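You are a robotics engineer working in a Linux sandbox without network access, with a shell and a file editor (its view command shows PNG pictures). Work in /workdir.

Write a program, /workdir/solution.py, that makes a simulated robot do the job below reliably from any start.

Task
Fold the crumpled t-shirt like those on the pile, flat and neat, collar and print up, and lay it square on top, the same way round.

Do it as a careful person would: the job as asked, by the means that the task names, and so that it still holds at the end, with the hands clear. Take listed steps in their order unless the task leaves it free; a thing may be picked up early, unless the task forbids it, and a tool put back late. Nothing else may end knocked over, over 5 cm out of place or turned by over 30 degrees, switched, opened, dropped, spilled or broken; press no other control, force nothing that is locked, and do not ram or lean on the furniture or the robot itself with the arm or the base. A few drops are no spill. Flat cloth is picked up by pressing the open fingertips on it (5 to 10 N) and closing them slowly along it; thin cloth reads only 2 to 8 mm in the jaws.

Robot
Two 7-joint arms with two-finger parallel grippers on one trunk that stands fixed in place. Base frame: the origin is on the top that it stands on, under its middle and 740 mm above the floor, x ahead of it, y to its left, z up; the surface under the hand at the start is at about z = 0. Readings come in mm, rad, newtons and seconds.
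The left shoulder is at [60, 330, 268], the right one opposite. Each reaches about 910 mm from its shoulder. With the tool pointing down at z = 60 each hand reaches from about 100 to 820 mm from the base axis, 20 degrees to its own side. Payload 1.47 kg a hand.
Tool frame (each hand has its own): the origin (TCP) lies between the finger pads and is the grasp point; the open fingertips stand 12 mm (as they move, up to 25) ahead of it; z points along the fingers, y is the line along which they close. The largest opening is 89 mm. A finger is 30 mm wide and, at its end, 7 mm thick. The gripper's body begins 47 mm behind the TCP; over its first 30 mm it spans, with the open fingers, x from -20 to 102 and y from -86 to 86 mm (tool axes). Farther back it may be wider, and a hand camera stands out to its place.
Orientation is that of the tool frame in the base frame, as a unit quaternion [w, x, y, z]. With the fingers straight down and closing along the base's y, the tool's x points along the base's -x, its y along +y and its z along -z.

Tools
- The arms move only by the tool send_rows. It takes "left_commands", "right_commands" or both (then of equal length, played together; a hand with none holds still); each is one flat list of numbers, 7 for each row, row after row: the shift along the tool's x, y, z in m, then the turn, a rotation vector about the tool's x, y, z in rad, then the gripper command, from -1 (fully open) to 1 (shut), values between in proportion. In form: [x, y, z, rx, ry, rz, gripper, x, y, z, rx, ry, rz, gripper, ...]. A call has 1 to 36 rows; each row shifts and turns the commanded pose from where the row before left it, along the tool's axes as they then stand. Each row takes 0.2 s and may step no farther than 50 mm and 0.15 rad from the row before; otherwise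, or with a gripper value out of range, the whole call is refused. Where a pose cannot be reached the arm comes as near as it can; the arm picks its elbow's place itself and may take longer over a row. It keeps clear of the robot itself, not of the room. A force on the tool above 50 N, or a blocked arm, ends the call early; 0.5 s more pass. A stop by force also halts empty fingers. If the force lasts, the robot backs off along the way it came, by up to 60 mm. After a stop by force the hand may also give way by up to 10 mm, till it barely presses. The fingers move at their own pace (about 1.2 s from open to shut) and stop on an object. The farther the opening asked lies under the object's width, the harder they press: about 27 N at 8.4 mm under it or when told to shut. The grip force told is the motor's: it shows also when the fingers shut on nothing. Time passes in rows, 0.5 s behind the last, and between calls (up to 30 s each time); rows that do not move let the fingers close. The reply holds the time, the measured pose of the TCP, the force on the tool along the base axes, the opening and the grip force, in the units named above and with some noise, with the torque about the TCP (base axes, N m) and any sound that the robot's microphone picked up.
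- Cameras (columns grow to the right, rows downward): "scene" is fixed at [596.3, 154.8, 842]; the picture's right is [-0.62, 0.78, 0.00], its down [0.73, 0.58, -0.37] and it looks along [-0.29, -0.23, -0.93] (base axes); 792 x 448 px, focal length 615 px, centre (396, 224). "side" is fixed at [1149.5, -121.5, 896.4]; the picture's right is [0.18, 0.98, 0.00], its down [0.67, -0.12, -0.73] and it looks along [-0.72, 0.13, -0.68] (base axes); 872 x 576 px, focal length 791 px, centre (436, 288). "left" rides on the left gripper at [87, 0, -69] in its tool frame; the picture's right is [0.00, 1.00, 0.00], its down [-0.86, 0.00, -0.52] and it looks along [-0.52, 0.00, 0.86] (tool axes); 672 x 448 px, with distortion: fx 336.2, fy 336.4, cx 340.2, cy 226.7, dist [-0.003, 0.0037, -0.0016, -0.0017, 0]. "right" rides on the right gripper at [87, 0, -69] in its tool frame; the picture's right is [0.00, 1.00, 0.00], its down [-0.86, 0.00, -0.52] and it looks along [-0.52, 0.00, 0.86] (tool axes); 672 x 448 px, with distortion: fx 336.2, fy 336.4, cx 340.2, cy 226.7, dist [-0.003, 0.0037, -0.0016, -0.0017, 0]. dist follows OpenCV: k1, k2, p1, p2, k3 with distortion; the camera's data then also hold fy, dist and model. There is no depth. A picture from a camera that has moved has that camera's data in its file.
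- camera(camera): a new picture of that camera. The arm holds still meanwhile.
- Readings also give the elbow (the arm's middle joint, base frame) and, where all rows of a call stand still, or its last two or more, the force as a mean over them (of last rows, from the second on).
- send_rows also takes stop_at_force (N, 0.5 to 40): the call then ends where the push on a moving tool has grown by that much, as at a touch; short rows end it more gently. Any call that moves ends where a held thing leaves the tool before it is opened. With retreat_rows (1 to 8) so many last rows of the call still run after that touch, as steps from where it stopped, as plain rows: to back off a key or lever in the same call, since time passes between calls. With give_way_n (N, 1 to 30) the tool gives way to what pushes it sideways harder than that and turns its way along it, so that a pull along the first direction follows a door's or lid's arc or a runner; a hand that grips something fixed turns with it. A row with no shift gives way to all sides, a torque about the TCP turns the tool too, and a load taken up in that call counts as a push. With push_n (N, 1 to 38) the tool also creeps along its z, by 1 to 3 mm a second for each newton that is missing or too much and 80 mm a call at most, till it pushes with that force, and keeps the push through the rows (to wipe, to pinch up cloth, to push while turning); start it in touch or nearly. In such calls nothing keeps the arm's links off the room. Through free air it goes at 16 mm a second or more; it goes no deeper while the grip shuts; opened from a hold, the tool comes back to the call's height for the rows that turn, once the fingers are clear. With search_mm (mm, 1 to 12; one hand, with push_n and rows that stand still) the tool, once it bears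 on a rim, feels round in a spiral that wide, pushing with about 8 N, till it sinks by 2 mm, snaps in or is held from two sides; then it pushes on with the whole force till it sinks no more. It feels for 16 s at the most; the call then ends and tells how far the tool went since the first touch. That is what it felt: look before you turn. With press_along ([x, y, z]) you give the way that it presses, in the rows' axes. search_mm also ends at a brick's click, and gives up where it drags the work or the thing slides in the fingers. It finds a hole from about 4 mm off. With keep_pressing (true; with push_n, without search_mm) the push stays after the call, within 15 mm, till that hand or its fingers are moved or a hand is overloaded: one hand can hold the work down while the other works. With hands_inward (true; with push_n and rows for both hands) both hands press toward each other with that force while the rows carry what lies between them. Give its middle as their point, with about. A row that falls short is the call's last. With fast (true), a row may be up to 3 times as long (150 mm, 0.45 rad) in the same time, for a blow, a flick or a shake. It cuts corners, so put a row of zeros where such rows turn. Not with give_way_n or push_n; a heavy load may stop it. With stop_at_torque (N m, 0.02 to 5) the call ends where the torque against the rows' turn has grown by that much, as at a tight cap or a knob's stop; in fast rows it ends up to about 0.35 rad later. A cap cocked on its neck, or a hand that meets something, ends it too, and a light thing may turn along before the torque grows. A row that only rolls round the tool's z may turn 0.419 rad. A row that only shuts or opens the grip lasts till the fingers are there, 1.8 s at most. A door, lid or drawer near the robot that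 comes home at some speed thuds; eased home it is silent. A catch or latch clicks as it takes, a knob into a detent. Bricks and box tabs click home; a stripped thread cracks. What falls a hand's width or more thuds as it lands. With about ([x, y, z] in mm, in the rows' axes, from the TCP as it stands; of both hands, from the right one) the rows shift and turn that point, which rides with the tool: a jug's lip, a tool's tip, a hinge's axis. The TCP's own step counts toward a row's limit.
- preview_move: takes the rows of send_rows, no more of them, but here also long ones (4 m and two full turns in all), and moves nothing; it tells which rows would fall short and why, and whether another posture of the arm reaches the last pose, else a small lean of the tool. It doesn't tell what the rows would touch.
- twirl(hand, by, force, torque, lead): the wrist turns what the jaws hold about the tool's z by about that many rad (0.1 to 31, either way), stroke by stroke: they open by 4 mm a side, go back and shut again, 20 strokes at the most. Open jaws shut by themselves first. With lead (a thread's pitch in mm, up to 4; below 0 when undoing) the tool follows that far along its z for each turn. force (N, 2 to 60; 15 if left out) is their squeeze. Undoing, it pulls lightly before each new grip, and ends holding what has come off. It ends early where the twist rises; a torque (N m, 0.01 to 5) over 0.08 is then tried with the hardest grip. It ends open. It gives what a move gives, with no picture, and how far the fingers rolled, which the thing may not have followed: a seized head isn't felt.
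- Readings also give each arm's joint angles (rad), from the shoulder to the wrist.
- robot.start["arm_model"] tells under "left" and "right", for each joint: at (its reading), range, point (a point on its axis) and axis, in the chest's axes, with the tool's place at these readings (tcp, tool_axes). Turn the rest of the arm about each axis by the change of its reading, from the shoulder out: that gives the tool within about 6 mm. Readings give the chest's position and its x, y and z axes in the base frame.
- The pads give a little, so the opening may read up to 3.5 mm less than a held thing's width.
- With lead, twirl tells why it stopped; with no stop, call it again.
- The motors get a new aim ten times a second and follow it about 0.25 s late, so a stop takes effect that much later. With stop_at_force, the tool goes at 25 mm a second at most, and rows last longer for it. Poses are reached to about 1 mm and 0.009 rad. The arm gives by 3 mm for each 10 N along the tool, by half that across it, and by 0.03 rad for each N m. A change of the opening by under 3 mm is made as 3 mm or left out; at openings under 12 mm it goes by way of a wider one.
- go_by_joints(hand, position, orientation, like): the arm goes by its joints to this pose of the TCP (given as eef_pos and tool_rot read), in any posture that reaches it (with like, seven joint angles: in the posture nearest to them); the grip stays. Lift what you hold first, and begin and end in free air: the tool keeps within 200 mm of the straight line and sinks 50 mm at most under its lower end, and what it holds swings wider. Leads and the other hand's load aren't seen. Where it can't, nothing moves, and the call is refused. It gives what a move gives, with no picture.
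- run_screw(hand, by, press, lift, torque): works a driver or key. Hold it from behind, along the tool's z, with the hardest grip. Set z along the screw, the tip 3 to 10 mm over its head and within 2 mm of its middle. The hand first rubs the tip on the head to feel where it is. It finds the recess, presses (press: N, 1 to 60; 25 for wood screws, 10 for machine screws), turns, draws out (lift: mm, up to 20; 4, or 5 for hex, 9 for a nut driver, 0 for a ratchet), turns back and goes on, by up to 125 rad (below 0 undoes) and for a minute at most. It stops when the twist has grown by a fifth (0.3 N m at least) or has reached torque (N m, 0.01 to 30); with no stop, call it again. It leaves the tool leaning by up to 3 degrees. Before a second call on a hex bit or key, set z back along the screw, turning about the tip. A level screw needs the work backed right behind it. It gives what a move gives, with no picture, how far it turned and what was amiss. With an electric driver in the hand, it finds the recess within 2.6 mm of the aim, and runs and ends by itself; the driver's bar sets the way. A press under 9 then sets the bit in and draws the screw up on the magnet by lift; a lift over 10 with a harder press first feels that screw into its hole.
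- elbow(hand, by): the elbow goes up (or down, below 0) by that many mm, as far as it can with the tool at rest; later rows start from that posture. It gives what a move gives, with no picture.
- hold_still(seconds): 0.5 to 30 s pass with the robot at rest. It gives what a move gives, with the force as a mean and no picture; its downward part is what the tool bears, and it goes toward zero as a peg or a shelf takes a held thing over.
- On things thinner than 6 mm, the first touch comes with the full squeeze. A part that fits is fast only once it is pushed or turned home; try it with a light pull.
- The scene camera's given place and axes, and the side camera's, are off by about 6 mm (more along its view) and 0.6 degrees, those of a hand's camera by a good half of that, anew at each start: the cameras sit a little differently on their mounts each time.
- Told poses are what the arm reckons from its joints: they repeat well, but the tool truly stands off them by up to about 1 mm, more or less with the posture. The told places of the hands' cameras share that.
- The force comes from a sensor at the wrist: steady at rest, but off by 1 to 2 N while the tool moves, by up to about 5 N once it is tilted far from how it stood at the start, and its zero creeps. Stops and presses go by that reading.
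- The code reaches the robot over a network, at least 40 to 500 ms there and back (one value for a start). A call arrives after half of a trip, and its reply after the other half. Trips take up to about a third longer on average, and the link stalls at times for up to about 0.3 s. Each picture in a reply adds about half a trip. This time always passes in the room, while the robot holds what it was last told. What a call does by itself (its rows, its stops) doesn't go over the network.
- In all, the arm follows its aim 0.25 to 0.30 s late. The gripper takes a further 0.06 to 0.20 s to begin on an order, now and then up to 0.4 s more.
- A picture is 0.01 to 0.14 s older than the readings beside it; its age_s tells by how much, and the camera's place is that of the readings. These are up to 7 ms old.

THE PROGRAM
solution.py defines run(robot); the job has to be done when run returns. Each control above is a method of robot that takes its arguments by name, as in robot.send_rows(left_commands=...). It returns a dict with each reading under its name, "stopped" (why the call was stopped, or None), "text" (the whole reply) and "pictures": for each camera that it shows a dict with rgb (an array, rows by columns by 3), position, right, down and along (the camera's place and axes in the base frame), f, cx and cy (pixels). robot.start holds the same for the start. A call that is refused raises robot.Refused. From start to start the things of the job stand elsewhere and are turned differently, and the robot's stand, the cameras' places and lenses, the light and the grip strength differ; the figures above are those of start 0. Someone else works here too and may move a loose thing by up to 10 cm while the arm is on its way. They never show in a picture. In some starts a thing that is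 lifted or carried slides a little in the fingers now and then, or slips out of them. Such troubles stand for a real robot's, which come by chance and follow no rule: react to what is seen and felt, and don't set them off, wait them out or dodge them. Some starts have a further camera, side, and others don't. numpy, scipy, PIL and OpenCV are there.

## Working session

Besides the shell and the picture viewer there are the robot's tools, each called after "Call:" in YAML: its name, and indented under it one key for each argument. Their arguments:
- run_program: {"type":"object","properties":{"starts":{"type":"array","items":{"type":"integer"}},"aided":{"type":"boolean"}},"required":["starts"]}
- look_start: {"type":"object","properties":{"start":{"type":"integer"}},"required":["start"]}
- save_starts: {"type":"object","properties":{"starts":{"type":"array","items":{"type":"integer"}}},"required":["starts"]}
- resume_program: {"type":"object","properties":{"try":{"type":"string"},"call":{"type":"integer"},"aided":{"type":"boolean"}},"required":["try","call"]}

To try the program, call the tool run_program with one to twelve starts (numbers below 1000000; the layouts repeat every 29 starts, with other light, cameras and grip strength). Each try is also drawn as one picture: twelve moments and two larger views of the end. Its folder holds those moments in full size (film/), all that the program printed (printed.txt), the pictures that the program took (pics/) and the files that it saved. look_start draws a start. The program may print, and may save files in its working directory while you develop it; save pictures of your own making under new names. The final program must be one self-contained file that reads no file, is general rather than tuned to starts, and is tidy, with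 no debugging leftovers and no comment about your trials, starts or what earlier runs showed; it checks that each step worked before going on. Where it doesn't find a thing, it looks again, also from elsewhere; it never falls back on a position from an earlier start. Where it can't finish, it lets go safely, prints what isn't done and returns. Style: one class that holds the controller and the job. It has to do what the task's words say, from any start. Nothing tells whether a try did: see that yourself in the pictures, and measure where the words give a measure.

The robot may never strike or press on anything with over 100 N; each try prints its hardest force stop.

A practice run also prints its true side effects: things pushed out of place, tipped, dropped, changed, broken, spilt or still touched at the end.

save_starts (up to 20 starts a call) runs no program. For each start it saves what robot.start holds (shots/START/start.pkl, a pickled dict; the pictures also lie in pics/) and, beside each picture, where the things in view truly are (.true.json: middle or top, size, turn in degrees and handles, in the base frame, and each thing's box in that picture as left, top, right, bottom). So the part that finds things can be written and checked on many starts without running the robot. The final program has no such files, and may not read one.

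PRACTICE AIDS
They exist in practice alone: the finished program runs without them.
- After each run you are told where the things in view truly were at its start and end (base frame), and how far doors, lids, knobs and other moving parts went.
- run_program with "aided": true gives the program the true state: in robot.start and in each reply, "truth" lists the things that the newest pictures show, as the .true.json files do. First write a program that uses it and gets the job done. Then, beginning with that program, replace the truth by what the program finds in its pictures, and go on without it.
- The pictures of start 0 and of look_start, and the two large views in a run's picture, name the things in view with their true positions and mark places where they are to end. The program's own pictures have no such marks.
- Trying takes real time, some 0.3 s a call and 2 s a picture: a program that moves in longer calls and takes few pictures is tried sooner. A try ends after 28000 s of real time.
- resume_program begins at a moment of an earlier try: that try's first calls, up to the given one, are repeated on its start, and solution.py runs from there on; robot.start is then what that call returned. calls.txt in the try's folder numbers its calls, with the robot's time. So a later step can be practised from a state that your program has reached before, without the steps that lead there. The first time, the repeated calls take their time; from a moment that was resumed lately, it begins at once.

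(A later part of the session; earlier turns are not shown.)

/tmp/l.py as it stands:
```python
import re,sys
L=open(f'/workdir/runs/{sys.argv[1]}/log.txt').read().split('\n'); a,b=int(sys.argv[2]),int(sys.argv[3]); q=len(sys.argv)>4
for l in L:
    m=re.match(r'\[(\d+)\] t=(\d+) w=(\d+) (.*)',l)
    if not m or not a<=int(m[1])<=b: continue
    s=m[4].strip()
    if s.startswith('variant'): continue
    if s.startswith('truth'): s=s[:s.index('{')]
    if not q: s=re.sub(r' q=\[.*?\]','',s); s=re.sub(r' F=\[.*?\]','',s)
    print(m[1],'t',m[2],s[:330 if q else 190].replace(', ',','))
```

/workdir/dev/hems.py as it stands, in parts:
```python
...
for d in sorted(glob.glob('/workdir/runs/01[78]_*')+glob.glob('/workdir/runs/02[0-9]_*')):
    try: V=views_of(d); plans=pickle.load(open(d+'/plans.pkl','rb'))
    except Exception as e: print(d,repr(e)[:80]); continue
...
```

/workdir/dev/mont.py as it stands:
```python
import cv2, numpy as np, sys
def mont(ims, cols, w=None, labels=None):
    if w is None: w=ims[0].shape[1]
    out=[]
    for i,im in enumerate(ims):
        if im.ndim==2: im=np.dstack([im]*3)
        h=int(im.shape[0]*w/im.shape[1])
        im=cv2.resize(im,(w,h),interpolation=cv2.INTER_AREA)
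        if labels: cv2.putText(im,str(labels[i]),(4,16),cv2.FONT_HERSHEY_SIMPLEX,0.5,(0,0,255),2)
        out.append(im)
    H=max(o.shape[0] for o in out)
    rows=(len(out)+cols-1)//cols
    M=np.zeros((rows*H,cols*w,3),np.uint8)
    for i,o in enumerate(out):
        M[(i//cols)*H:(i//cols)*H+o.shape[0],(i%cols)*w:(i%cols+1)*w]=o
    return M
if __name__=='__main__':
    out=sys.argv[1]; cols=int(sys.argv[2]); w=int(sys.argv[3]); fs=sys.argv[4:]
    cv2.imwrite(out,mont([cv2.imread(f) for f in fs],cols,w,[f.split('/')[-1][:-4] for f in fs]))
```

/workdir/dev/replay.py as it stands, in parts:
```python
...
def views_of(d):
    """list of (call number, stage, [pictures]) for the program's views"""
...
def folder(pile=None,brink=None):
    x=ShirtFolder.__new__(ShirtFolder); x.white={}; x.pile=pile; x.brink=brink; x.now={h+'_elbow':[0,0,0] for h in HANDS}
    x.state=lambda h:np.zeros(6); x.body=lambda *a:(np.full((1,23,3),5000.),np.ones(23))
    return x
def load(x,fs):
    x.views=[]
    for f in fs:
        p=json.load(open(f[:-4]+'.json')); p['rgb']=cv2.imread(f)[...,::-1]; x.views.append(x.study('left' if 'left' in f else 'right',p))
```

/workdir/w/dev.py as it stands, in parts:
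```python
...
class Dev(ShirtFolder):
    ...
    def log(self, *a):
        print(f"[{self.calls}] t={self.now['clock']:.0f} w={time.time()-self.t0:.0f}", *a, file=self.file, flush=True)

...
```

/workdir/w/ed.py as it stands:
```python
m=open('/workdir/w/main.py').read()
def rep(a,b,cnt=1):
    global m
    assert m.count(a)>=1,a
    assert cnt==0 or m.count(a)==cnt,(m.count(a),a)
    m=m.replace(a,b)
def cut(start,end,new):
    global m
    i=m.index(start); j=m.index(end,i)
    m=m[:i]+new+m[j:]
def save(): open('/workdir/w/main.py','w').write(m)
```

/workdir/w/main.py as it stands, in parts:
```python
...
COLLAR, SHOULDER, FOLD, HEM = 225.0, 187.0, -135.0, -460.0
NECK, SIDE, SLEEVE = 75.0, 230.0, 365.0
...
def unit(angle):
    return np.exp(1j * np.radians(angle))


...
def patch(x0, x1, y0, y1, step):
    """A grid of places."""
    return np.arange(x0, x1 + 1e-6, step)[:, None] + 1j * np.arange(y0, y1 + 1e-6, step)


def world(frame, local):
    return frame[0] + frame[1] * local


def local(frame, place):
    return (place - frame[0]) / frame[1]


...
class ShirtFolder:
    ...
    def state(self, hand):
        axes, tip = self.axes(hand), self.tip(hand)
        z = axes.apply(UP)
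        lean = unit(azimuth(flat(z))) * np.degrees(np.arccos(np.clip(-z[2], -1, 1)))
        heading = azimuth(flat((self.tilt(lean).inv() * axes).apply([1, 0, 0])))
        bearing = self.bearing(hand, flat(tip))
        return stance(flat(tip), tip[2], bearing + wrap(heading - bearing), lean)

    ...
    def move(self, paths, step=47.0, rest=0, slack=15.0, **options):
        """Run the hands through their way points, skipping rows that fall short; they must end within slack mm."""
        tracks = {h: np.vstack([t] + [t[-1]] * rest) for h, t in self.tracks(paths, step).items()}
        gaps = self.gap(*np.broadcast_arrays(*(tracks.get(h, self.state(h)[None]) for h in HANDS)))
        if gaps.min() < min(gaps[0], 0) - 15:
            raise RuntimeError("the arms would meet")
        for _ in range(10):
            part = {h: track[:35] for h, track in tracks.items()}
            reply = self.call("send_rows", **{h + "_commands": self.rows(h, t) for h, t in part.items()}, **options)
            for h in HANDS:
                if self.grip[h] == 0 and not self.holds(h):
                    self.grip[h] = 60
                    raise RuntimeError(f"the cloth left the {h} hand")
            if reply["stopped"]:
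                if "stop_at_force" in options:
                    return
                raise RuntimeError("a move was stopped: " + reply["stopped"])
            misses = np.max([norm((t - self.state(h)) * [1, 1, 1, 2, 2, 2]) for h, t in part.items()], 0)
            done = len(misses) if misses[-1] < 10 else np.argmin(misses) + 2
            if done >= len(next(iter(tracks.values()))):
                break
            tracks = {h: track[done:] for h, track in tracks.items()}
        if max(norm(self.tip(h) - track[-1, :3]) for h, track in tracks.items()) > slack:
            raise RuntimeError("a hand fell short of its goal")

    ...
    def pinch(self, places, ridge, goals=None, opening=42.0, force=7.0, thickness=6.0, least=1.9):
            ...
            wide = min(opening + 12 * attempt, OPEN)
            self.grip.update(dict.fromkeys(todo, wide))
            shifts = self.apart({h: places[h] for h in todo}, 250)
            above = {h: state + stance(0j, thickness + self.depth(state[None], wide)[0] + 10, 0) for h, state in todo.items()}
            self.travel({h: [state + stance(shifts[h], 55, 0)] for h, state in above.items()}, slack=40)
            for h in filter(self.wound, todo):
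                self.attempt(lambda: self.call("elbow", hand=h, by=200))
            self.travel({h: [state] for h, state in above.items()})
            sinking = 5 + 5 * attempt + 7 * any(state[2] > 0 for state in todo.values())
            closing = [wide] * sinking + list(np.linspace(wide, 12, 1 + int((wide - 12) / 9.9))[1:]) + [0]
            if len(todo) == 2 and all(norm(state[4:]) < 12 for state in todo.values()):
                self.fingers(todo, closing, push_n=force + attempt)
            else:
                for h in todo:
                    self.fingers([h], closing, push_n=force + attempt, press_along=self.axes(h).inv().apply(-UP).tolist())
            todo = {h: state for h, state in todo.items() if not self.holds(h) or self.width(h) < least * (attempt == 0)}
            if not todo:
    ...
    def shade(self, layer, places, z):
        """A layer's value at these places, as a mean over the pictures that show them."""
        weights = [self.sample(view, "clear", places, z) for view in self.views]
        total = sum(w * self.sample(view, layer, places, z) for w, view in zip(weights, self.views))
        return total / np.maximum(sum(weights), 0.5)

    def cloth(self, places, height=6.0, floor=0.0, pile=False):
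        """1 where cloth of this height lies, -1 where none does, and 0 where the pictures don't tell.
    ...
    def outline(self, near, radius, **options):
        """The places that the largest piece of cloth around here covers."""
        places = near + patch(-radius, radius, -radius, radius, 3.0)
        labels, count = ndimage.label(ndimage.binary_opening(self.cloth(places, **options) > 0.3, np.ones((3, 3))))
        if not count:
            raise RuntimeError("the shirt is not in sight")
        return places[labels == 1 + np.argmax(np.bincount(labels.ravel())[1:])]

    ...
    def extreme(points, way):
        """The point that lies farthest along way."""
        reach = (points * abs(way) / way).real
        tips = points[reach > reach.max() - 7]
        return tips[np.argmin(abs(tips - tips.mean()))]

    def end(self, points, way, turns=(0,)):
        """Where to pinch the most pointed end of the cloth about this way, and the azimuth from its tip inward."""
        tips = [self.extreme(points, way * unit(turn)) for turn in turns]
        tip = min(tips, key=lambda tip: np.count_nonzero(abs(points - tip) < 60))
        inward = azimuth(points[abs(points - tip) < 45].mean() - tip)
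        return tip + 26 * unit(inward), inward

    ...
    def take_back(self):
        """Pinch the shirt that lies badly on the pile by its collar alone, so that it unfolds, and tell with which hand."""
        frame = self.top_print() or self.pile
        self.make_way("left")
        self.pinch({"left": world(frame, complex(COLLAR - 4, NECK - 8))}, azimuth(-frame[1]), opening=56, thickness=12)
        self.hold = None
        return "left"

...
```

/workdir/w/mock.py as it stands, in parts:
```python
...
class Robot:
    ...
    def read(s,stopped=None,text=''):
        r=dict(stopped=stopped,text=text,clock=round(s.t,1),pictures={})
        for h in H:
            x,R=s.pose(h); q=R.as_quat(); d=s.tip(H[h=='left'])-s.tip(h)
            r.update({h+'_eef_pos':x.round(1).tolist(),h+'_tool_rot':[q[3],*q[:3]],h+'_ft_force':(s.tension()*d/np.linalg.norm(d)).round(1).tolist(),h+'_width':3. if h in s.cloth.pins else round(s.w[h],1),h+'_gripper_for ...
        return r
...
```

```bash
cd /workdir; python3 /tmp/l.py 024_start39 74 96 | cut -c1-260; echo; python3 /tmp/l.py 024_start76 23 35 | cut -c1-240
```

```text
74 t 166 send  |l [215,383,123,-36,-13,-5] w=49.5 |r [141,-19,122,20,0,0] w=50.0
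74 t 166 ===== halve
75 t 170 send  |l [391,290,434,-7,30,-4] w=88.5 |r [407,-78,436,36,25,18] w=88.8
76 t 170 truth [[164,387,2],[79,-34,3],[523,-123,12],[626,291,59]] [666,70,2] 
77 t 170 truth [[164,387,2],[79,-34,3],[523,-123,12],[626,291,59]] [666,70,2] 
77 t 170 PRINTS []
77 t 170 FIND_PILE False
77 t 170 PRINTS [[(461,123),'-13.2deg']]
77 t 170 BAY [(559,194),'154.2deg']
77 t 170 PLAN [27.0,[(294,-132),'12.0deg']]
77 t 170 PINCH {'l': (375,371),'r': (286,-63)} [78.4,{'l': (137,59),'r': (228,-371)}] {'opening': 42}
78 t 175 send  |l [374,372,111,-102,0,0] w=42.0 |r [285,-63,71,-101,0,0] w=42.0
79 t 176 send  |l [375,372,56,-102,0,0] w=42.0 |r [286,-62,16,-102,0,0] w=42.0
80 t 181 send  |l [375,372,25,-102,0,0] w=0.0 |r [287,-61,4,-102,0,0] w=4.0
81 t 183 send  |l [375,372,25,-102,0,0] w=41.5 |r [287,-61,4,-102,0,0] w=4.0
82 t 184 send  |l [373,359,111,-101,0,0] w=53.5 |r [287,-61,4,-102,0,0] w=4.0
83 t 185 send  |l [372,359,56,-101,0,0] w=53.5 |r [287,-61,4,-102,0,0] w=4.0
84 t 191 send  |l [372,359,13,-101,0,0] w=0.0 |r [287,-61,4,-102,0,0] w=4.0
85 t 192 send  |l [372,359,13,-101,0,0] w=54.0 |r [287,-61,4,-102,0,0] w=4.0
86 t 194 send  |l [370,348,112,-102,0,0] w=66.0 |r [287,-61,4,-102,0,0] w=4.0
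87 t 195 send  |l [370,348,56,-101,0,0] w=66.0 |r [287,-61,4,-102,0,0] w=4.0
88 t 204 send  |l [372,348,3,-102,0,0] w=3.5 |r [287,-61,4,-102,0,0] w=4.0
89 t 205 send  |l [371,348,197,-102,0,0] w=3.5 |r [286,-62,197,-102,0,0] w=4.0
90 t 207 send stopped in row 2 (left hand): the force on the tool changed by as much |l [375,368,197,-102,0,0] w=3.5 |r [283,-82,199,-102,0,0] w=4.0
90 t 207 STRETCH 459.7
91 t 211 send  |l [507,145,373,-79,0,0] w=3.5 |r [600,-300,373,-78,0,0] w=4.0
92 t 211 truth [[478,171,103],[560,-274,74],[616,-310,143],[539,181,101]] [568,-99,23] 
92 t 211 SIDE halve hang
93 t 214 send  |l [136,58,11,-78,0,0] w=3.5 |r [229,-370,17,-78,-21,5] w=3.5
94 t 216 send  |l [136,59,11,-78,0,0] w=33.5 |r [229,-370,18,-78,-21,5] w=33.5
95 t 218 send  |l [111,54,103,-78,0,0] w=33.5 |r [205,-376,110,-78,-18,5] w=33.5
95 t 218 ===== draw_pile
96 t 221 send  |l [489,339,435,1,31,1] w=88.8 |r [205,-376,110,-78,-18,5] w=33.5

23 t 79 truth [[688,343,471],[653,211,202],[527,-206,218],[474,-11,213]] [451,-279,440] 
23 t 79 SIDE take_tip hang
24 t 83 send  |l [407,481,309,-15,0,0] w=3.1 |r [161,-196,309,12,0,0] w=3.1
24 t 83 NOOK [291.8,352.8,120.0,5.6,0.0,0.0]
24 t 83 NOOK [128.1,-111.4,200.0,72.7,0.0,0.0]
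25 t 86 send  |l [293,351,121,6,-2,0] w=3.1 |r [128,-111,201,73,0,0] w=3.1
26 t 88 send  |l [293,351,120,6,-2,0] w=60.1 |r [128,-111,201,73,0,0] w=3.1
27 t 90 send  |l [293,352,212,6,-1,0] w=60.1 |r [128,-111,201,73,0,0] w=3.1
28 t 92 send  |l [398,246,401,-14,30,-8] w=88.8 |r [128,-111,201,73,0,0] w=3.1
29 t 92 truth [[289,431,12],[354,309,2],[265,-131,1],[190,68,1]] [161,-117,153] 
29 t 92 END [(248,-61),144.5]
29 t 92 NOOK [307.5,-310.8,200.0,4.4,0.0,0.0]
30 t 96 send  |l [398,246,400,-14,30,-8] w=88.8 |r [309,-310,199,5,0,0] w=3.1
31 t 99 send  |l [204,29,369,-64,13,-28] w=88.8 |r [309,-310,199,5,0,0] w=3.1
32 t 99 truth [[219,302,22],[318,205,2],[363,-241,1],[237,-75,1]] [320,-313,143] 
32 t 99 END [(344,-266),155.2]
32 t 99 PINCH {'l': (344,-266)} [155.2] {}
32 t 99 GAP -4
33 t 103 send  |l [345,-265,79,-25,27,-12] w=42.0 |r [308,-310,198,5,0,0] w=3.1
33 t 103 GAP 6
34 t 104 send stopped in row 2 (right hand): the force on the tool passed its limit  |l [342,-270,72,-25,28,-13] w=41.6 |r [308,-310,199,5,0,0] w=1.7
34 t 104 FAILED a move was stopped: stopped in row 2 (right hand): the force on the tool passed its limit at 50 N (the readings are from after the stop); the commanded pose is now the measured one
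35 t 104 truth [[211,239,23],[319,153,2],[384,-285,1],[254,-127,1]] [332,-395,2] 
35 t 104 SIDE take_tip failed
35 t 104 ===== recover
35 t 104 ===== get_clear
```

```bash
cd /workdir; python3 /tmp/h.py 024 3 | tail -14; cat dev/replay.py; cat dev/show.py
```

```text
   [47] t=116 pinch r 379,-206 H1:28/S2:102 l 353,222 H0:45/S3:237
   [54] t=143   HANG l H0:35/H1:426 w=4.1 r H1:34/H0:408 w=2.4 span 415 z 702 667 187 175 75
   [57] t=147 PRINTS [[(441, -6), '-8.8deg']]
   [60] t=155 w=2506 ===== halve
   [73] t=189 w=2945 ===== draw_pile
   [83] t=213 w=2982 ===== tuck
   [97] t=250 w=3491 ===== pat
   [105] t=272 w=3632 ===== inspect
   [109] t=275 w=3640 ===== recover
   [109] t=275 w=3640 ===== get_clear
   [112] t=282 w=3646 ===== take_lobe
   [121] t=293 w=3667 ===== take_back
   [125] t=301 pinch l 409,378 N:76/H0:91
   [136] t=346 w=4141 ===== take_lowest
import sys,glob,re,json,pickle,cv2,numpy as np
sys.path.insert(0,'/workdir/w'); import main as M
from main import *
class Rb: pass
def views_of(d):
    """list of (call number, stage, [pictures]) for the program's views"""
    vs=sorted(glob.glob(d+'/v*.jpg')); calls=[l for l in open(d+'/calls.txt')]
    pics=sorted(glob.glob(d+'/pics/*_left.png')+glob.glob(d+'/pics/*_right.png'))[2:]
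    nums=[int(l.split()[0]) for l in calls if l[0].isdigit() and l.split()[-1]=='camera']
    allp=sorted(glob.glob(d+'/pics/*.png')); allp=[p for p in allp if '/000_' not in p]
    assert len(nums)==len(allp),(d,len(nums),len(allp))
    by={n:p for n,p in zip(nums,allp) if p in pics}
    groups=[]
    for v in vs:
        n=int(v.split('/')[-1][1:4]); groups.append([(k,by[k]) for k in (n-1,n) if k in by and not (k==n-1 and by[k].endswith('right.png'))])
    return [(int(v.split('/')[-1][1:4]),v.split('/')[-1][5:-4],[f for _,f in g]) for v,g in zip(vs,groups)]
def folder(pile=None,brink=None):
    x=ShirtFolder.__new__(ShirtFolder); x.white={}; x.pile=pile; x.brink=brink; x.now={h+'_elbow':[0,0,0] for h in HANDS}
    x.state=lambda h:np.zeros(6); x.body=lambda *a:(np.full((1,23,3),5000.),np.ones(23))
    return x
def load(x,fs):
    x.views=[]
    for f in fs:
        p=json.load(open(f[:-4]+'.json')); p['rgb']=cv2.imread(f)[...,::-1]; x.views.append(x.study('left' if 'left' in f else 'right',p))
import sys,re,glob,cv2,os
sys.path.insert(0,'/workdir/dev')
from mont import mont
# show.py out cols width kind(v|s|b) filter runs...
out,cols,w,kind,flt=sys.argv[1],int(sys.argv[2]),int(sys.argv[3]),sys.argv[4],sys.argv[5]
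ims=[];labs=[]
for run in sys.argv[6:]:
    d=f'/workdir/runs/{run}'; items=[]
    tags=[(int(l[1:l.index(']')]),l.split('SIDE ')[1].strip()) for l in open(d+'/log.txt') if ' SIDE ' in l]
    fs=sorted(glob.glob(d+'/pics/*_side.png'))[-len(tags):] if tags else []
    if kind in 'sb': items+=[(k,t,f) for (k,t),f in zip(tags,fs)]
    if kind in 'vb': items+=[(int(os.path.basename(f)[1:4]),'v '+os.path.basename(f)[5:-4],f) for f in glob.glob(d+'/v*.jpg')]
    for k,t,f in sorted(items):
        if re.search(flt,t):
            im=cv2.imread(f); ims.append(cv2.resize(im,(700,int(700*im.shape[0]/im.shape[1])))); labs.append(f"{run.split('start')[1]}:{k} {t}")
cv2.imwrite(out,mont(ims,cols,w,labs))
```

```bash
cd /workdir; python3 /tmp/l.py 024_start3 121 140 | cut -c1-200; python3 dev/show.py /tmp/a.png 2 900 v 'halve' 024_start39 024_start3 024_start28 024_start59
```

```text
121 t 293 truth [[478,335,41],[561,364,43],[520,273,40],[609,319,53]] [471,392,41] 
121 t 293 ===== take_back
122 t 298 send  |l [321,382,434,11,30,6] w=88.7 |r [379,-414,469,-15,30,-8] w=88.7
123 t 300 send  |l [477,274,436,-8,31,-4] w=88.7 |r [379,-414,469,-15,30,-8] w=88.7
124 t 300 truth [[478,335,41],[561,364,43],[520,273,40],[609,319,53]] [471,392,41] 
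124 t 300 PRINTS [[(594,240),'126.4deg']]
125 t 301 send  |l [477,274,436,-8,31,-4] w=88.7 |r [378,-415,471,-15,30,-8] w=88.7
125 t 301 PINCH {'l': (409,378)} [-53.6] {'opening': 56,'thickness': 12}
126 t 304 send  |l [410,378,116,-54,0,0] w=55.9 |r [378,-415,470,-15,30,-8] w=88.7
127 t 305 send  |l [410,378,63,-53,0,0] w=55.9 |r [378,-415,471,-15,30,-8] w=88.7
128 t 314 send  |l [410,379,31,-53,0,0] w=0.0 |r [378,-415,470,-15,30,-8] w=88.7
129 t 316 send  |l [409,379,31,-53,0,0] w=55.9 |r [378,-415,470,-15,30,-8] w=88.7
130 t 317 send  |l [417,369,115,-54,0,0] w=68.0 |r [378,-415,470,-15,30,-8] w=88.7
131 t 318 send  |l [416,368,62,-54,0,0] w=68.0 |r [378,-415,471,-15,30,-8] w=88.7
132 t 327 send  |l [418,369,36,-54,0,0] w=0.0 |r [378,-415,471,-15,30,-8] w=88.7
133 t 330 send  |l [419,369,38,-54,0,0] w=68.0 |r [378,-415,470,-15,30,-8] w=88.7
134 t 331 send  |l [423,359,112,-54,-1,0] w=80.1 |r [378,-415,470,-15,30,-8] w=88.7
135 t 332 send  |l [423,359,62,-53,-1,0] w=80.1 |r [378,-415,471,-15,30,-8] w=88.7
136 t 346 send  |l [427,359,42,-54,0,-1] w=4.8 |r [378,-415,470,-15,30,-8] w=88.7
136 t 346 ===== take_lowest
136 t 346 PLAN [1.3,[(264,-48),'88.0deg']]
136 t 346 Traceback (most recent call last):
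```

View /tmp/a.png

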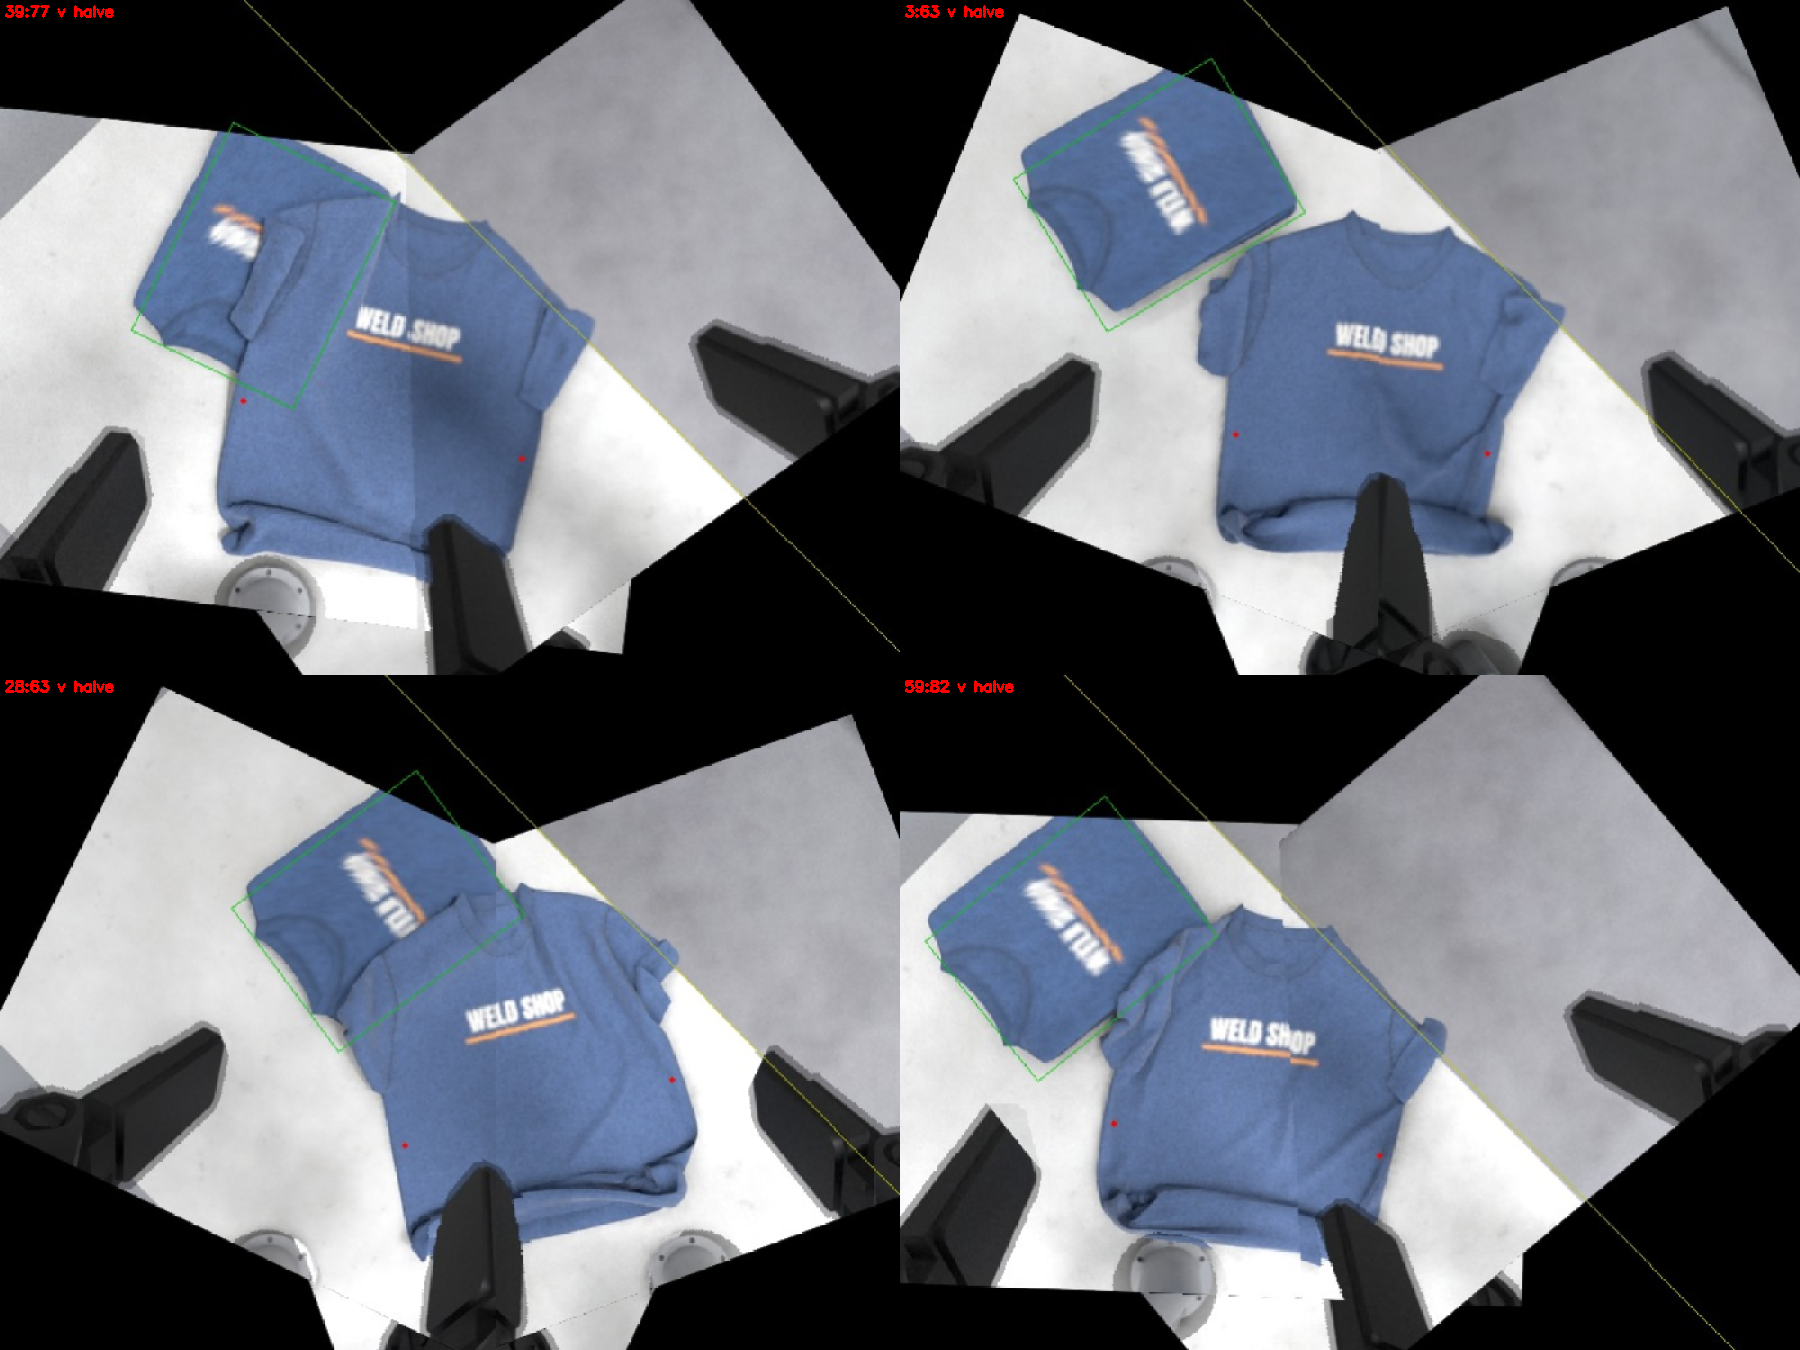

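```bash
cd /workdir; grep -H " GAP " runs/02[234]*/log.txt | sed 's#runs/##; s#/log.txt##' | cut -c1-80; grep -n "GAP" w/dev.py w/kin_open.py w/mock.py | head
```

```text
024_start76:[32] t=99 w=1456 GAP -4
024_start76:[33] t=103 w=1508 GAP 6
024_start76:[36] t=106 w=1555 GAP 10
024_start76:[70] t=212 w=2995 GAP 13
w/dev.py:88:        if gap < 20: self.log("GAP", round(gap))
```

```bash
cd /workdir/w; cp main.py main_v9.py; cat > /tmp/p1.py <<'EOF'
exec(open('ed.py').read())
rep('''        if gaps.min() < min(gaps[0], 0) - 15:''','''        if gaps.min() < min(gaps[0] - 10, 8):''')
rep('''            sinking = 5 + 5 * attempt + 7 * any(state[2] > 0 for state in todo.values())''',
    '''            sinking = 24 if any(state[2] > 0 for state in todo.values()) else 5 + 5 * attempt''')
rep('''        tip = min(tips, key=lambda tip: np.count_nonzero(abs(points - tip) < 60))''',
    '''        tip = min(tips, key=lambda tip: np.count_nonzero(self.cloth(tip + disc(60)) > -0.3))''')
rep('''def world(frame, local):''','''def disc(radius):
    places = patch(-radius, radius, -radius, radius, 4.0)
    return places[abs(places) < radius]


def world(frame, local):''')
rep("complex(COLLAR - 4, NECK - 8)","complex(COLLAR - 12, NECK - 8)")
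save()
EOF
python3 /tmp/p1.py; cd /workdir; cat > /tmp/en2.py <<'EOF'
import sys; sys.path.insert(0,'/workdir/dev')
from replay import *
N=['H0','H1','S2','S3','N']; ims=[]
for f in sorted(sum((glob.glob(f'runs/{b}*/log.txt') for b in sys.argv[1:]),[])):
    L=open(f).read().split('\n'); d=f[:-8]
    num=lambda l:int(l[1:l.index(']')]) if l.startswith('[') else -1
    plans=pickle.load(open(d+'/plans.pkl','rb'))
    vs=views_of(d)
    for n,st,fs in vs:
        if st not in('take_tip','take_lowest'): continue
        P=[k for k,l in enumerate(L) if 0<=num(l)<n and 'PLAN' in l]
        k=len(P)-1
        if st=='take_tip' and plans[k-1][-1][0]<plans[k][-1][0]: k-=1
        frame=plans[k][-1][1]
        x=folder(plans[k][1],plans[k][2]); load(x,vs[0][2]); load(x,fs)
        way=frame[1] if st=='take_tip' else -frame[1]
        l=[l for l in L if num(l)==n and ' truth ' in l]
        if not l: continue
        l=l[-1]; T=np.array(json.loads(l[l.index('[['):l.index(']]')+2])+[json.loads(l[l.index(']]')+3:l.index('{')])]); T=T[:,0]+1j*T[:,1]
        try: pts=x.outline(frame[0]+(100*frame[1] if st!='take_tip' else 0),330)
        except RuntimeError: continue
        tips=[x.extreme(pts,way*unit(t)) for t in (0,18,-18)]
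        old=min(tips,key=lambda tip:np.count_nonzero(abs(pts-tip)<60))
        new=min(tips,key=lambda tip:np.count_nonzero(x.cloth(tip+disc(60))>-0.3))
        nr=lambda p:f'{N[abs(T-p).argmin()]}:{abs(T-p).min():.0f}'
        seen=[round(float((x.shade('clear',t+disc(40),0)>0.5).mean()),2) for t in tips]
        area=[round(float((x.cloth(t+disc(60))>-0.3).mean()),2) for t in tips]
        print(d[5:],n,st,nr(old),nr(new),round(abs(old-new)),'seen',seen,'area',area,'loc',np.round(local(frame,new)),'<<<<' if abs(old-new)>15 else '')
EOF
python3 /tmp/en2.py 024 023 022 2>&1 | cut -c1-170
```

```text
022_start13 17 take_lowest H0:11 H0:11 0 seen [1.0, 1.0, 1.0] area [0.3, 0.29, 0.34] loc (83+13j) 
022_start13 76 take_lowest S2:22 S2:22 0 seen [1.0, 1.0, 1.0] area [0.39, 0.35, 0.49] loc (2-94j) 
022_start30 25 take_lowest H0:11 H0:11 0 seen [1.0, 1.0, 1.0] area [0.26, 0.28, 0.26] loc (54-31j) 
022_start30 71 take_lowest H0:44 H0:42 4 seen [1.0, 1.0, 1.0] area [0.29, 0.32, 0.29] loc (206+19j) 
022_start35 14 take_lowest H0:14 H0:14 0 seen [1.0, 1.0, 1.0] area [0.28, 0.35, 0.26] loc (119+108j) 
022_start36 25 take_lowest H0:11 H0:11 0 seen [1.0, 1.0, 1.0] area [0.25, 0.26, 0.25] loc (45+43j) 
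022_start40 14 take_lowest H0:9 H0:9 0 seen [1.0, 1.0, 1.0] area [0.27, 0.26, 0.29] loc (69+26j) 
022_start43 14 take_lowest H0:7 H0:7 0 seen [1.0, 1.0, 1.0] area [0.27, 0.35, 0.24] loc (135+116j) 
022_start47 14 take_lowest S2:24 S2:24 0 seen [1.0, 1.0, 1.0] area [0.33, 0.32, 0.34] loc (196-29j) 
022_start47 73 take_lowest H1:12 H1:12 0 seen [1.0, 1.0, 1.0] area [0.3, 0.35, 0.27] loc (117-8j) 
022_start48 25 take_lowest H0:11 H0:11 0 seen [1.0, 1.0, 1.0] area [0.25, 0.25, 0.25] loc (85+8j) 
022_start49 25 take_lowest H0:12 H0:12 0 seen [1.0, 1.0, 1.0] area [0.31, 0.3, 0.37] loc (85+3j) 
022_start51 14 take_lowest H0:15 H0:15 0 seen [1.0, 1.0, 1.0] area [0.24, 0.25, 0.24] loc (93+89j) 
022_start51 50 take_lowest H0:10 H0:10 0 seen [1.0, 1.0, 1.0] area [0.32, 0.32, 0.38] loc (152-29j) 
022_start55 14 take_lowest S3:31 S3:31 0 seen [1.0, 1.0, 1.0] area [0.41, 0.47, 0.39] loc (140+19j) 
022_start56 14 take_lowest H0:11 H0:11 0 seen [1.0, 1.0, 1.0] area [0.27, 0.27, 0.28] loc (59+34j) 
023_start10 25 take_lowest H0:14 H0:14 0 seen [1.0, 1.0, 1.0] area [0.35, 0.35, 0.38] loc (135-70j) 
023_start10 37 take_tip S3:14 S3:14 0 seen [1.0, 1.0, 1.0] area [0.4, 0.35, 0.54] loc (4+75j) 
023_start10 88 take_lowest S3:11 S3:11 0 seen [1.0, 1.0, 1.0] area [0.4, 0.42, 0.41] loc (288+1j) 
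023_start10 97 take_lowest S2:32 S2:32 0 seen [1.0, 1.0, 1.0] area [0.24, 0.24, 0.24] loc (69+32j) 
023_start10 109 take_tip H1:43 H1:43 0 seen [1.0, 1.0, 1.0] area [0.33, 0.37, 0.33] loc (-65+47j) 
023_start10 121 take_tip N:81 S2:12 313 seen [1.0, 1.0, 0.9] area [0.4, 0.34, 0.5] loc (63+153j) <<<<
023_start10 130 take_lowest S3:6 S3:6 0 seen [1.0, 1.0, 1.0] area [0.22, 0.22, 0.22] loc (-40+51j) 
023_start16 14 take_lowest H0:9 H0:9 0 seen [1.0, 1.0, 1.0] area [0.23, 0.23, 0.25] loc (-9-24j) 
023_start16 26 take_tip S3:17 S3:17 0 seen [1.0, 1.0, 1.0] area [0.41, 0.33, 0.55] loc (5+109j) 
023_start16 57 take_lowest S3:5 S3:5 0 seen [1.0, 1.0, 1.0] area [0.54, 0.37, 0.42] loc (77-36j) 
023_start16 69 take_tip N:64 N:64 0 seen [1.0, 1.0, 1.0] area [0.47, 0.38, 0.54] loc (-9+309j) 
023_start16 86 take_lowest S3:4 S3:4 0 seen [1.0, 1.0, 1.0] area [0.5, 0.38, 0.44] loc (67-45j) 
023_start16 95 take_lowest H1:11 H1:11 0 seen [1.0, 1.0, 1.0] area [0.26, 0.28, 0.27] loc (53-57j) 
023_start16 107 take_tip S2:34 H0:14 192 seen [0.75, 1.0, 0.69] area [0.55, 0.41, 0.57] loc (-162+93j) <<<<
023_start16 116 take_lowest H1:13 H1:13 0 seen [1.0, 1.0, 1.0] area [0.48, 0.43, 0.51] loc (116-126j) 
023_start16 128 take_tip S2:73 H0:30 173 seen [1.0, 1.0, 0.7] area [0.33, 0.33, 0.58] loc (-75+44j) <<<<
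023_start24 14 take_lowest H0:10 H0:10 0 seen [1.0, 1.0, 1.0] area [0.26, 0.26, 0.26] loc (44-98j) 
023_start24 26 take_tip S3:17 S3:17 0 seen [1.0, 1.0, 1.0] area [0.39, 0.34, 0.54] loc (1+114j) 
023_start24 56 take_lowest S2:18 S2:18 0 seen [1.0, 1.0, 1.0] area [0.46, 0.41, 0.33] loc (-13+99j) 
023_start24 68 take_tip S3:20 S3:20 0 seen [1.0, 1.0, 1.0] area [0.35, 0.53, 0.33] loc (28-128j) 
023_start24 80 take_tip S2:112 S2:112 0 seen [1.0, 1.0, 1.0] area [0.37, 0.49, 0.25] loc (74-27j) 
023_start24 97 take_lowest H1:15 H1:15 0 seen [1.0, 1.0, 1.0] area [0.34, 0.34, 0.36] loc (-25+28j) 
023_start24 109 take_tip S2:15 S2:15 0 seen [1.0, 1.0, 1.0] area [0.45, 0.35, 0.51] loc (59+132j) 
023_start28 14 take_lowest H0:16 H0:19 6 seen [1.0, 1.0, 1.0] area [0.32, 0.34, 0.32] loc (64+84j) 
023_start28 26 take_tip S3:10 S3:10 0 seen [1.0, 1.0, 1.0] area [0.45, 0.36, 0.52] loc (20+106j) 
023_start28 61 take_lowest S3:46 S3:46 0 seen [1.0, 1.0, 1.0] area [0.43, 0.36, 0.53] loc (31-101j) 
023_start28 73 take_tip S2:25 S2:25 0 seen [1.0, 1.0, 1.0] area [0.36, 0.34, 0.33] loc (-65-47j) 
023_start28 85 take_tip S3:128 S3:128 0 seen [1.0, 1.0, 1.0] area [0.49, 0.33, 0.46] loc (78-0j) 
023_start28 94 take_lowest H0:6 H0:6 0 seen [1.0, 1.0, 1.0] area [0.26, 0.24, 0.32] loc (28-72j) 
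023_start28 106 take_tip S3:16 S3:16 0 seen [1.0, 1.0, 1.0] area [0.45, 0.34, 0.42] loc (13+145j) 
023_start28 142 take_lowest S2:39 S2:39 0 seen [1.0, 1.0, 1.0] area [0.43, 0.34, 0.46] loc (74-103j) 
023_start3 14 take_lowest H0:12 H0:12 0 seen [1.0, 1.0, 1.0] area [0.29, 0.3, 0.3] loc (40+97j) 
023_start3 26 take_tip S3:17 S3:17 0 seen [1.0, 1.0, 1.0] area [0.44, 0.35, 0.42] loc (17+116j) 
023_start3 151 take_lowest N:33 N:33 0 seen [1.0, 1.0, 1.0] area [0.26, 0.26, 0.27] loc (438-20j) 
023_start30 25 take_lowest H0:8 H0:8 0 seen [1.0, 1.0, 1.0] area [0.27, 0.25, 0.31] loc (-1-62j) 
023_start30 37 take_tip S3:13 S3:13 0 seen [1.0, 1.0, 1.0] area [0.55, 0.35, 0.42] loc (-54+137j) 
023_start30 54 take_lowest H0:10 H0:10 0 seen [1.0, 1.0, 1.0] area [0.29, 0.3, 0.28] loc (-25+6j) 
023_start30 66 take_tip S3:10 S3:10 0 seen [1.0, 1.0, 1.0] area [0.53, 0.36, 0.44] loc (-50+139j) 
023_start36 25 take_lowest H0:7 H0:7 0 seen [1.0, 1.0, 1.0] area [0.3, 0.32, 0.31] loc (30+69j) 
023_start36 37 take_tip S3:23 S3:23 0 seen [1.0, 1.0, 1.0] area [0.38, 0.33, 0.55] loc (30+120j) 
023_start4 14 take_lowest H0:14 H0:14 0 seen [1.0, 1.0, 1.0] area [0.26, 0.26, 0.28] loc (11+41j) 
023_start4 26 take_tip S3:12 S3:12 0 seen [1.0, 1.0, 1.0] area [0.39, 0.34, 0.52] loc (44+114j) 
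023_start4 152 take_lowest S3:19 S3:19 0 seen [1.0, 1.0, 1.0] area [0.11, 0.11, 0.11] loc (429+25j) 
023_start40 14 take_lowest H0:4 H0:4 0 seen [1.0, 1.0, 1.0] area [0.29, 0.29, 0.28] loc (18+40j) 
023_start40 26 take_tip S3:16 S3:16 0 seen [1.0, 1.0, 1.0] area [0.47, 0.35, 0.44] loc (-1+111j) 
023_start47 14 take_lowest S2:17 S2:17 0 seen [1.0, 1.0, 1.0] area [0.35, 0.43, 0.35] loc (145-6j) 
023_start47 23 take_lowest H0:9 H0:9 0 seen [1.0, 1.0, 1.0] area [0.26, 0.27, 0.28] loc (39-18j) 
023_start47 35 take_tip S3:11 S3:11 0 seen [1.0, 1.0, 1.0] area [0.55, 0.38, 0.55] loc (-93+156j) 
023_start47 70 take_lowest S2:8 S2:8 0 seen [1.0, 1.0, 1.0] area [0.51, 0.28, 0.46] loc (6-105j) 
023_start47 82 take_tip S3:15 S3:15 0 seen [1.0, 1.0, 1.0] area [0.36, 0.54, 0.32] loc (7-99j) 
023_start47 94 take_tip S2:125 S2:125 0 seen [1.0, 1.0, 1.0] area [0.51, 0.45, 0.44] loc (57+26j) 
023_start47 103 take_lowest H1:13 H1:13 0 seen [1.0, 1.0, 1.0] area [0.37, 0.4, 0.34] loc (-36+88j) 
023_start47 115 take_tip S2:14 S2:14 0 seen [1.0, 1.0, 1.0] area [0.47, 0.37, 0.54] loc (63+120j) 
023_start55 14 take_lowest H0:10 H0:10 0 seen [1.0, 1.0, 1.0] area [0.29, 0.31, 0.29] loc (26-41j) 
023_start55 26 take_tip S3:16 S3:16 0 seen [1.0, 1.0, 1.0] area [0.48, 0.53, 0.36] loc (2-134j) 
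023_start55 61 take_lowest S3:52 S3:52 0 seen [1.0, 1.0, 1.0] area [0.46, 0.49, 0.5] loc (4-17j) 
023_start55 73 take_tip H0:2 H0:2 0 seen [1.0, 1.0, 1.0] area [0.34, 0.38, 0.39] loc (-81+93j) 
023_start55 85 take_tip S3:12 S3:12 0 seen [1.0, 1.0, 1.0] area [0.35, 0.43, 0.37] loc (50-199j) 
023_start55 94 take_lowest N:31 N:31 0 seen [1.0, 1.0, 1.0] area [0.35, 0.5, 0.32] loc (69-2j) 
023_start55 106 take_tip S3:8 S3:8 0 seen [1.0, 1.0, 1.0] area [0.45, 0.48, 0.46] loc (-141+71j) 
023_start55 115 take_lowest N:31 N:31 0 seen [1.0, 1.0, 1.0] area [0.47, 0.28, 0.36] loc (53-84j) 
023_start55 124 take_lowest H0:16 H0:16 0 seen [1.0, 1.0, 1.0] area [0.46, 0.48, 0.34] loc (158+133j) 
023_start8 14 take_lowest H0:10 H0:12 3 seen [1.0, 1.0, 1.0] area [0.3, 0.32, 0.3] loc (38+69j) 
023_start8 26 take_tip S3:15 S3:15 0 seen [1.0, 1.0, 1.0] area [0.49, 0.34, 0.52] loc (1+122j) 
023_start8 152 take_lowest S2:27 S2:29 3 seen [1.0, 1.0, 1.0] area [0.28, 0.27, 0.28] loc (442-32j) 
024_start28 15 take_lowest H0:12 H0:12 0 seen [1.0, 1.0, 1.0] area [0.22, 0.22, 0.22] loc (35+59j) 
024_start28 28 take_tip S3:14 S3:14 0 seen [1.0, 1.0, 1.0] area [0.42, 0.33, 0.54] loc (20+119j) 
024_start28 125 take_lowest H1:4 H1:4 0 seen [1.0, 1.0, 1.0] area [0.32, 0.3, 0.4] loc (28-63j) 
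024_start3 15 take_lowest H0:8 H0:8 0 seen [1.0, 1.0, 1.0] area [0.27, 0.27, 0.29] loc (20+34j) 
024_start3 28 take_tip S3:16 S3:16 0 seen [1.0, 1.0, 1.0] area [0.43, 0.37, 0.52] loc (33+110j) 
024_start39 26 take_lowest H0:9 H0:9 0 seen [1.0, 1.0, 1.0] area [0.34, 0.36, 0.33] loc (96-43j) 
024_start39 39 take_tip S3:21 S3:21 0 seen [1.0, 1.0, 1.0] area [0.45, 0.36, 0.52] loc (13+89j) 
024_start4 15 take_lowest H0:16 H0:14 3 seen [1.0, 1.0, 1.0] area [0.26, 0.25, 0.27] loc (-1+2j) 
024_start4 28 take_tip S3:13 S3:13 0 seen [1.0, 1.0, 1.0] area [0.42, 0.33, 0.55] loc (25+145j) 
024_start4 61 take_lowest S2:13 S2:13 0 seen [1.0, 1.0, 1.0] area [0.52, 0.48, 0.39] loc (41+78j) 
024_start4 74 take_tip N:45 H0:58 469 seen [1.0, 1.0, 1.0] area [0.54, 0.45, 0.76] loc (-185+196j) <<<<
024_start4 82 take_lowest S3:29 S3:23 6 seen [1.0, 1.0, 1.0] area [0.32, 0.34, 0.31] loc (396+59j) 
024_start4 100 take_lowest S3:83 S3:83 0 seen [1.0, 1.0, 1.0] area [0.53, 0.31, 0.41] loc (29-102j) 
024_start41 15 take_lowest H0:9 H0:9 0 seen [1.0, 1.0, 1.0] area [0.28, 0.28, 0.28] loc (32+79j) 
024_start41 28 take_tip S3:17 S3:17 0 seen [1.0, 1.0, 1.0] area [0.4, 0.34, 0.53] loc (32+126j) 
024_start45 15 take_lowest H0:12 H0:12 0 seen [1.0, 1.0, 1.0] area [0.27, 0.27, 0.26] loc (28+57j) 
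024_start45 28 take_tip S3:10 S3:10 0 seen [1.0, 1.0, 1.0] area [0.46, 0.36, 0.53] loc (20+109j) 
024_start55 15 take_lowest H0:9 H0:9 0 seen [1.0, 1.0, 1.0] area [0.3, 0.42, 0.31] loc (110+22j) 
024_start55 28 take_tip N:90 H1:78 219 seen [1.0, 0.79, 1.0] area [0.54, 0.58, 0.52] loc (-177-162j) <<<<
024_start55 36 take_lowest H1:78 H1:78 0 seen [1.0, 1.0, 1.0] area [0.41, 0.38, 0.37] loc (34+9j) 
024_start55 49 take_tip S3:64 S3:62 3 seen [0.63, 1.0, 0.62] area [0.53, 0.54, 0.54] loc (-136-139j) 
024_start55 57 take_lowest H1:2 H1:2 0 seen [1.0, 1.0, 1.0] area [0.25, 0.25, 0.29] loc (-27-69j) 
024_start55 70 take_tip S2:9 S2:9 0 seen [1.0, 1.0, 1.0] area [0.43, 0.5, 0.37] loc (-24-135j) 
024_start55 78 take_lowest H0:102 H0:102 0 seen [1.0, 1.0, 1.0] area [0.44, 0.44, 0.35] loc (187-13j) 
024_start55 91 take_tip S3:80 H1:21 309 seen [1.0, 1.0, 0.92] area [0.53, 0.36, 0.52] loc (-183+182j) <<<<
024_start59 28 take_lowest H0:14 H0:14 0 seen [1.0, 1.0, 1.0] area [0.28, 0.29, 0.29] loc (-21-28j) 
024_start59 41 take_tip S3:19 S3:19 0 seen [1.0, 1.0, 1.0] area [0.43, 0.35, 0.52] loc (13+129j) 
024_start76 16 take_lowest H0:89 H0:89 0 seen [1.0, 1.0, 1.0] area [0.48, 0.36, 0.4] loc (46-25j) 
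024_start76 29 take_tip S2:16 S2:16 0 seen [1.0, 1.0, 1.0] area [0.45, 0.39, 0.35] loc (-84-251j) 
024_start76 32 take_tip S2:4 H1:99 398 seen [1.0, 0.95, 1.0] area [0.65, 0.48, 0.67] loc (-63+50j) <<<<
024_start76 53 take_lowest S2:10 S2:10 0 seen [1.0, 1.0, 1.0] area [0.37, 0.35, 0.35] loc (79+38j) 
024_start76 66 take_tip S3:17 S3:12 6 seen [1.0, 1.0, 1.0] area [0.43, 0.53, 0.45] loc (-5-117j) 
024_start76 74 take_lowest H1:4 H1:4 0 seen [1.0, 1.0, 1.0] area [0.31, 0.31, 0.36] loc (14+69j) 
024_start76 87 take_tip S2:15 S2:15 0 seen [1.0, 1.0, 1.0] area [0.46, 0.38, 0.54] loc (38+116j) 
024_start77 26 take_lowest H0:9 H0:9 0 seen [1.0, 1.0, 1.0] area [0.29, 0.3, 0.28] loc (93-86j) 
024_start77 39 take_tip S3:16 S3:16 0 seen [1.0, 1.0, 1.0] area [0.45, 0.36, 0.53] loc (2+82j) 
024_start78 26 take_lowest H0:3 H0:3 0 seen [1.0, 1.0, 1.0] area [0.24, 0.27, 0.24] loc (37+91j) 
024_start78 39 take_tip S3:18 S3:18 0 seen [1.0, 1.0, 1.0] area [0.43, 0.34, 0.49] loc (-9+149j) 
024_start8 15 take_lowest H0:6 H0:6 0 seen [1.0, 1.0, 1.0] area [0.32, 0.34, 0.31] loc (46+88j) 
024_start8 28 take_tip S3:18 S3:18 0 seen [1.0, 1.0, 1.0] area [0.45, 0.35, 0.51] loc (18+113j) 
024_start8 81 take_lowest H0:10 H0:10 0 seen [1.0, 1.0, 1.0] area [0.34, 0.34, 0.32] loc (-10-14j) 
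024_start8 94 take_tip S3:17 S3:17 0 seen [1.0, 1.0, 1.0] area [0.38, 0.33, 0.54] loc (-9+57j) 
```

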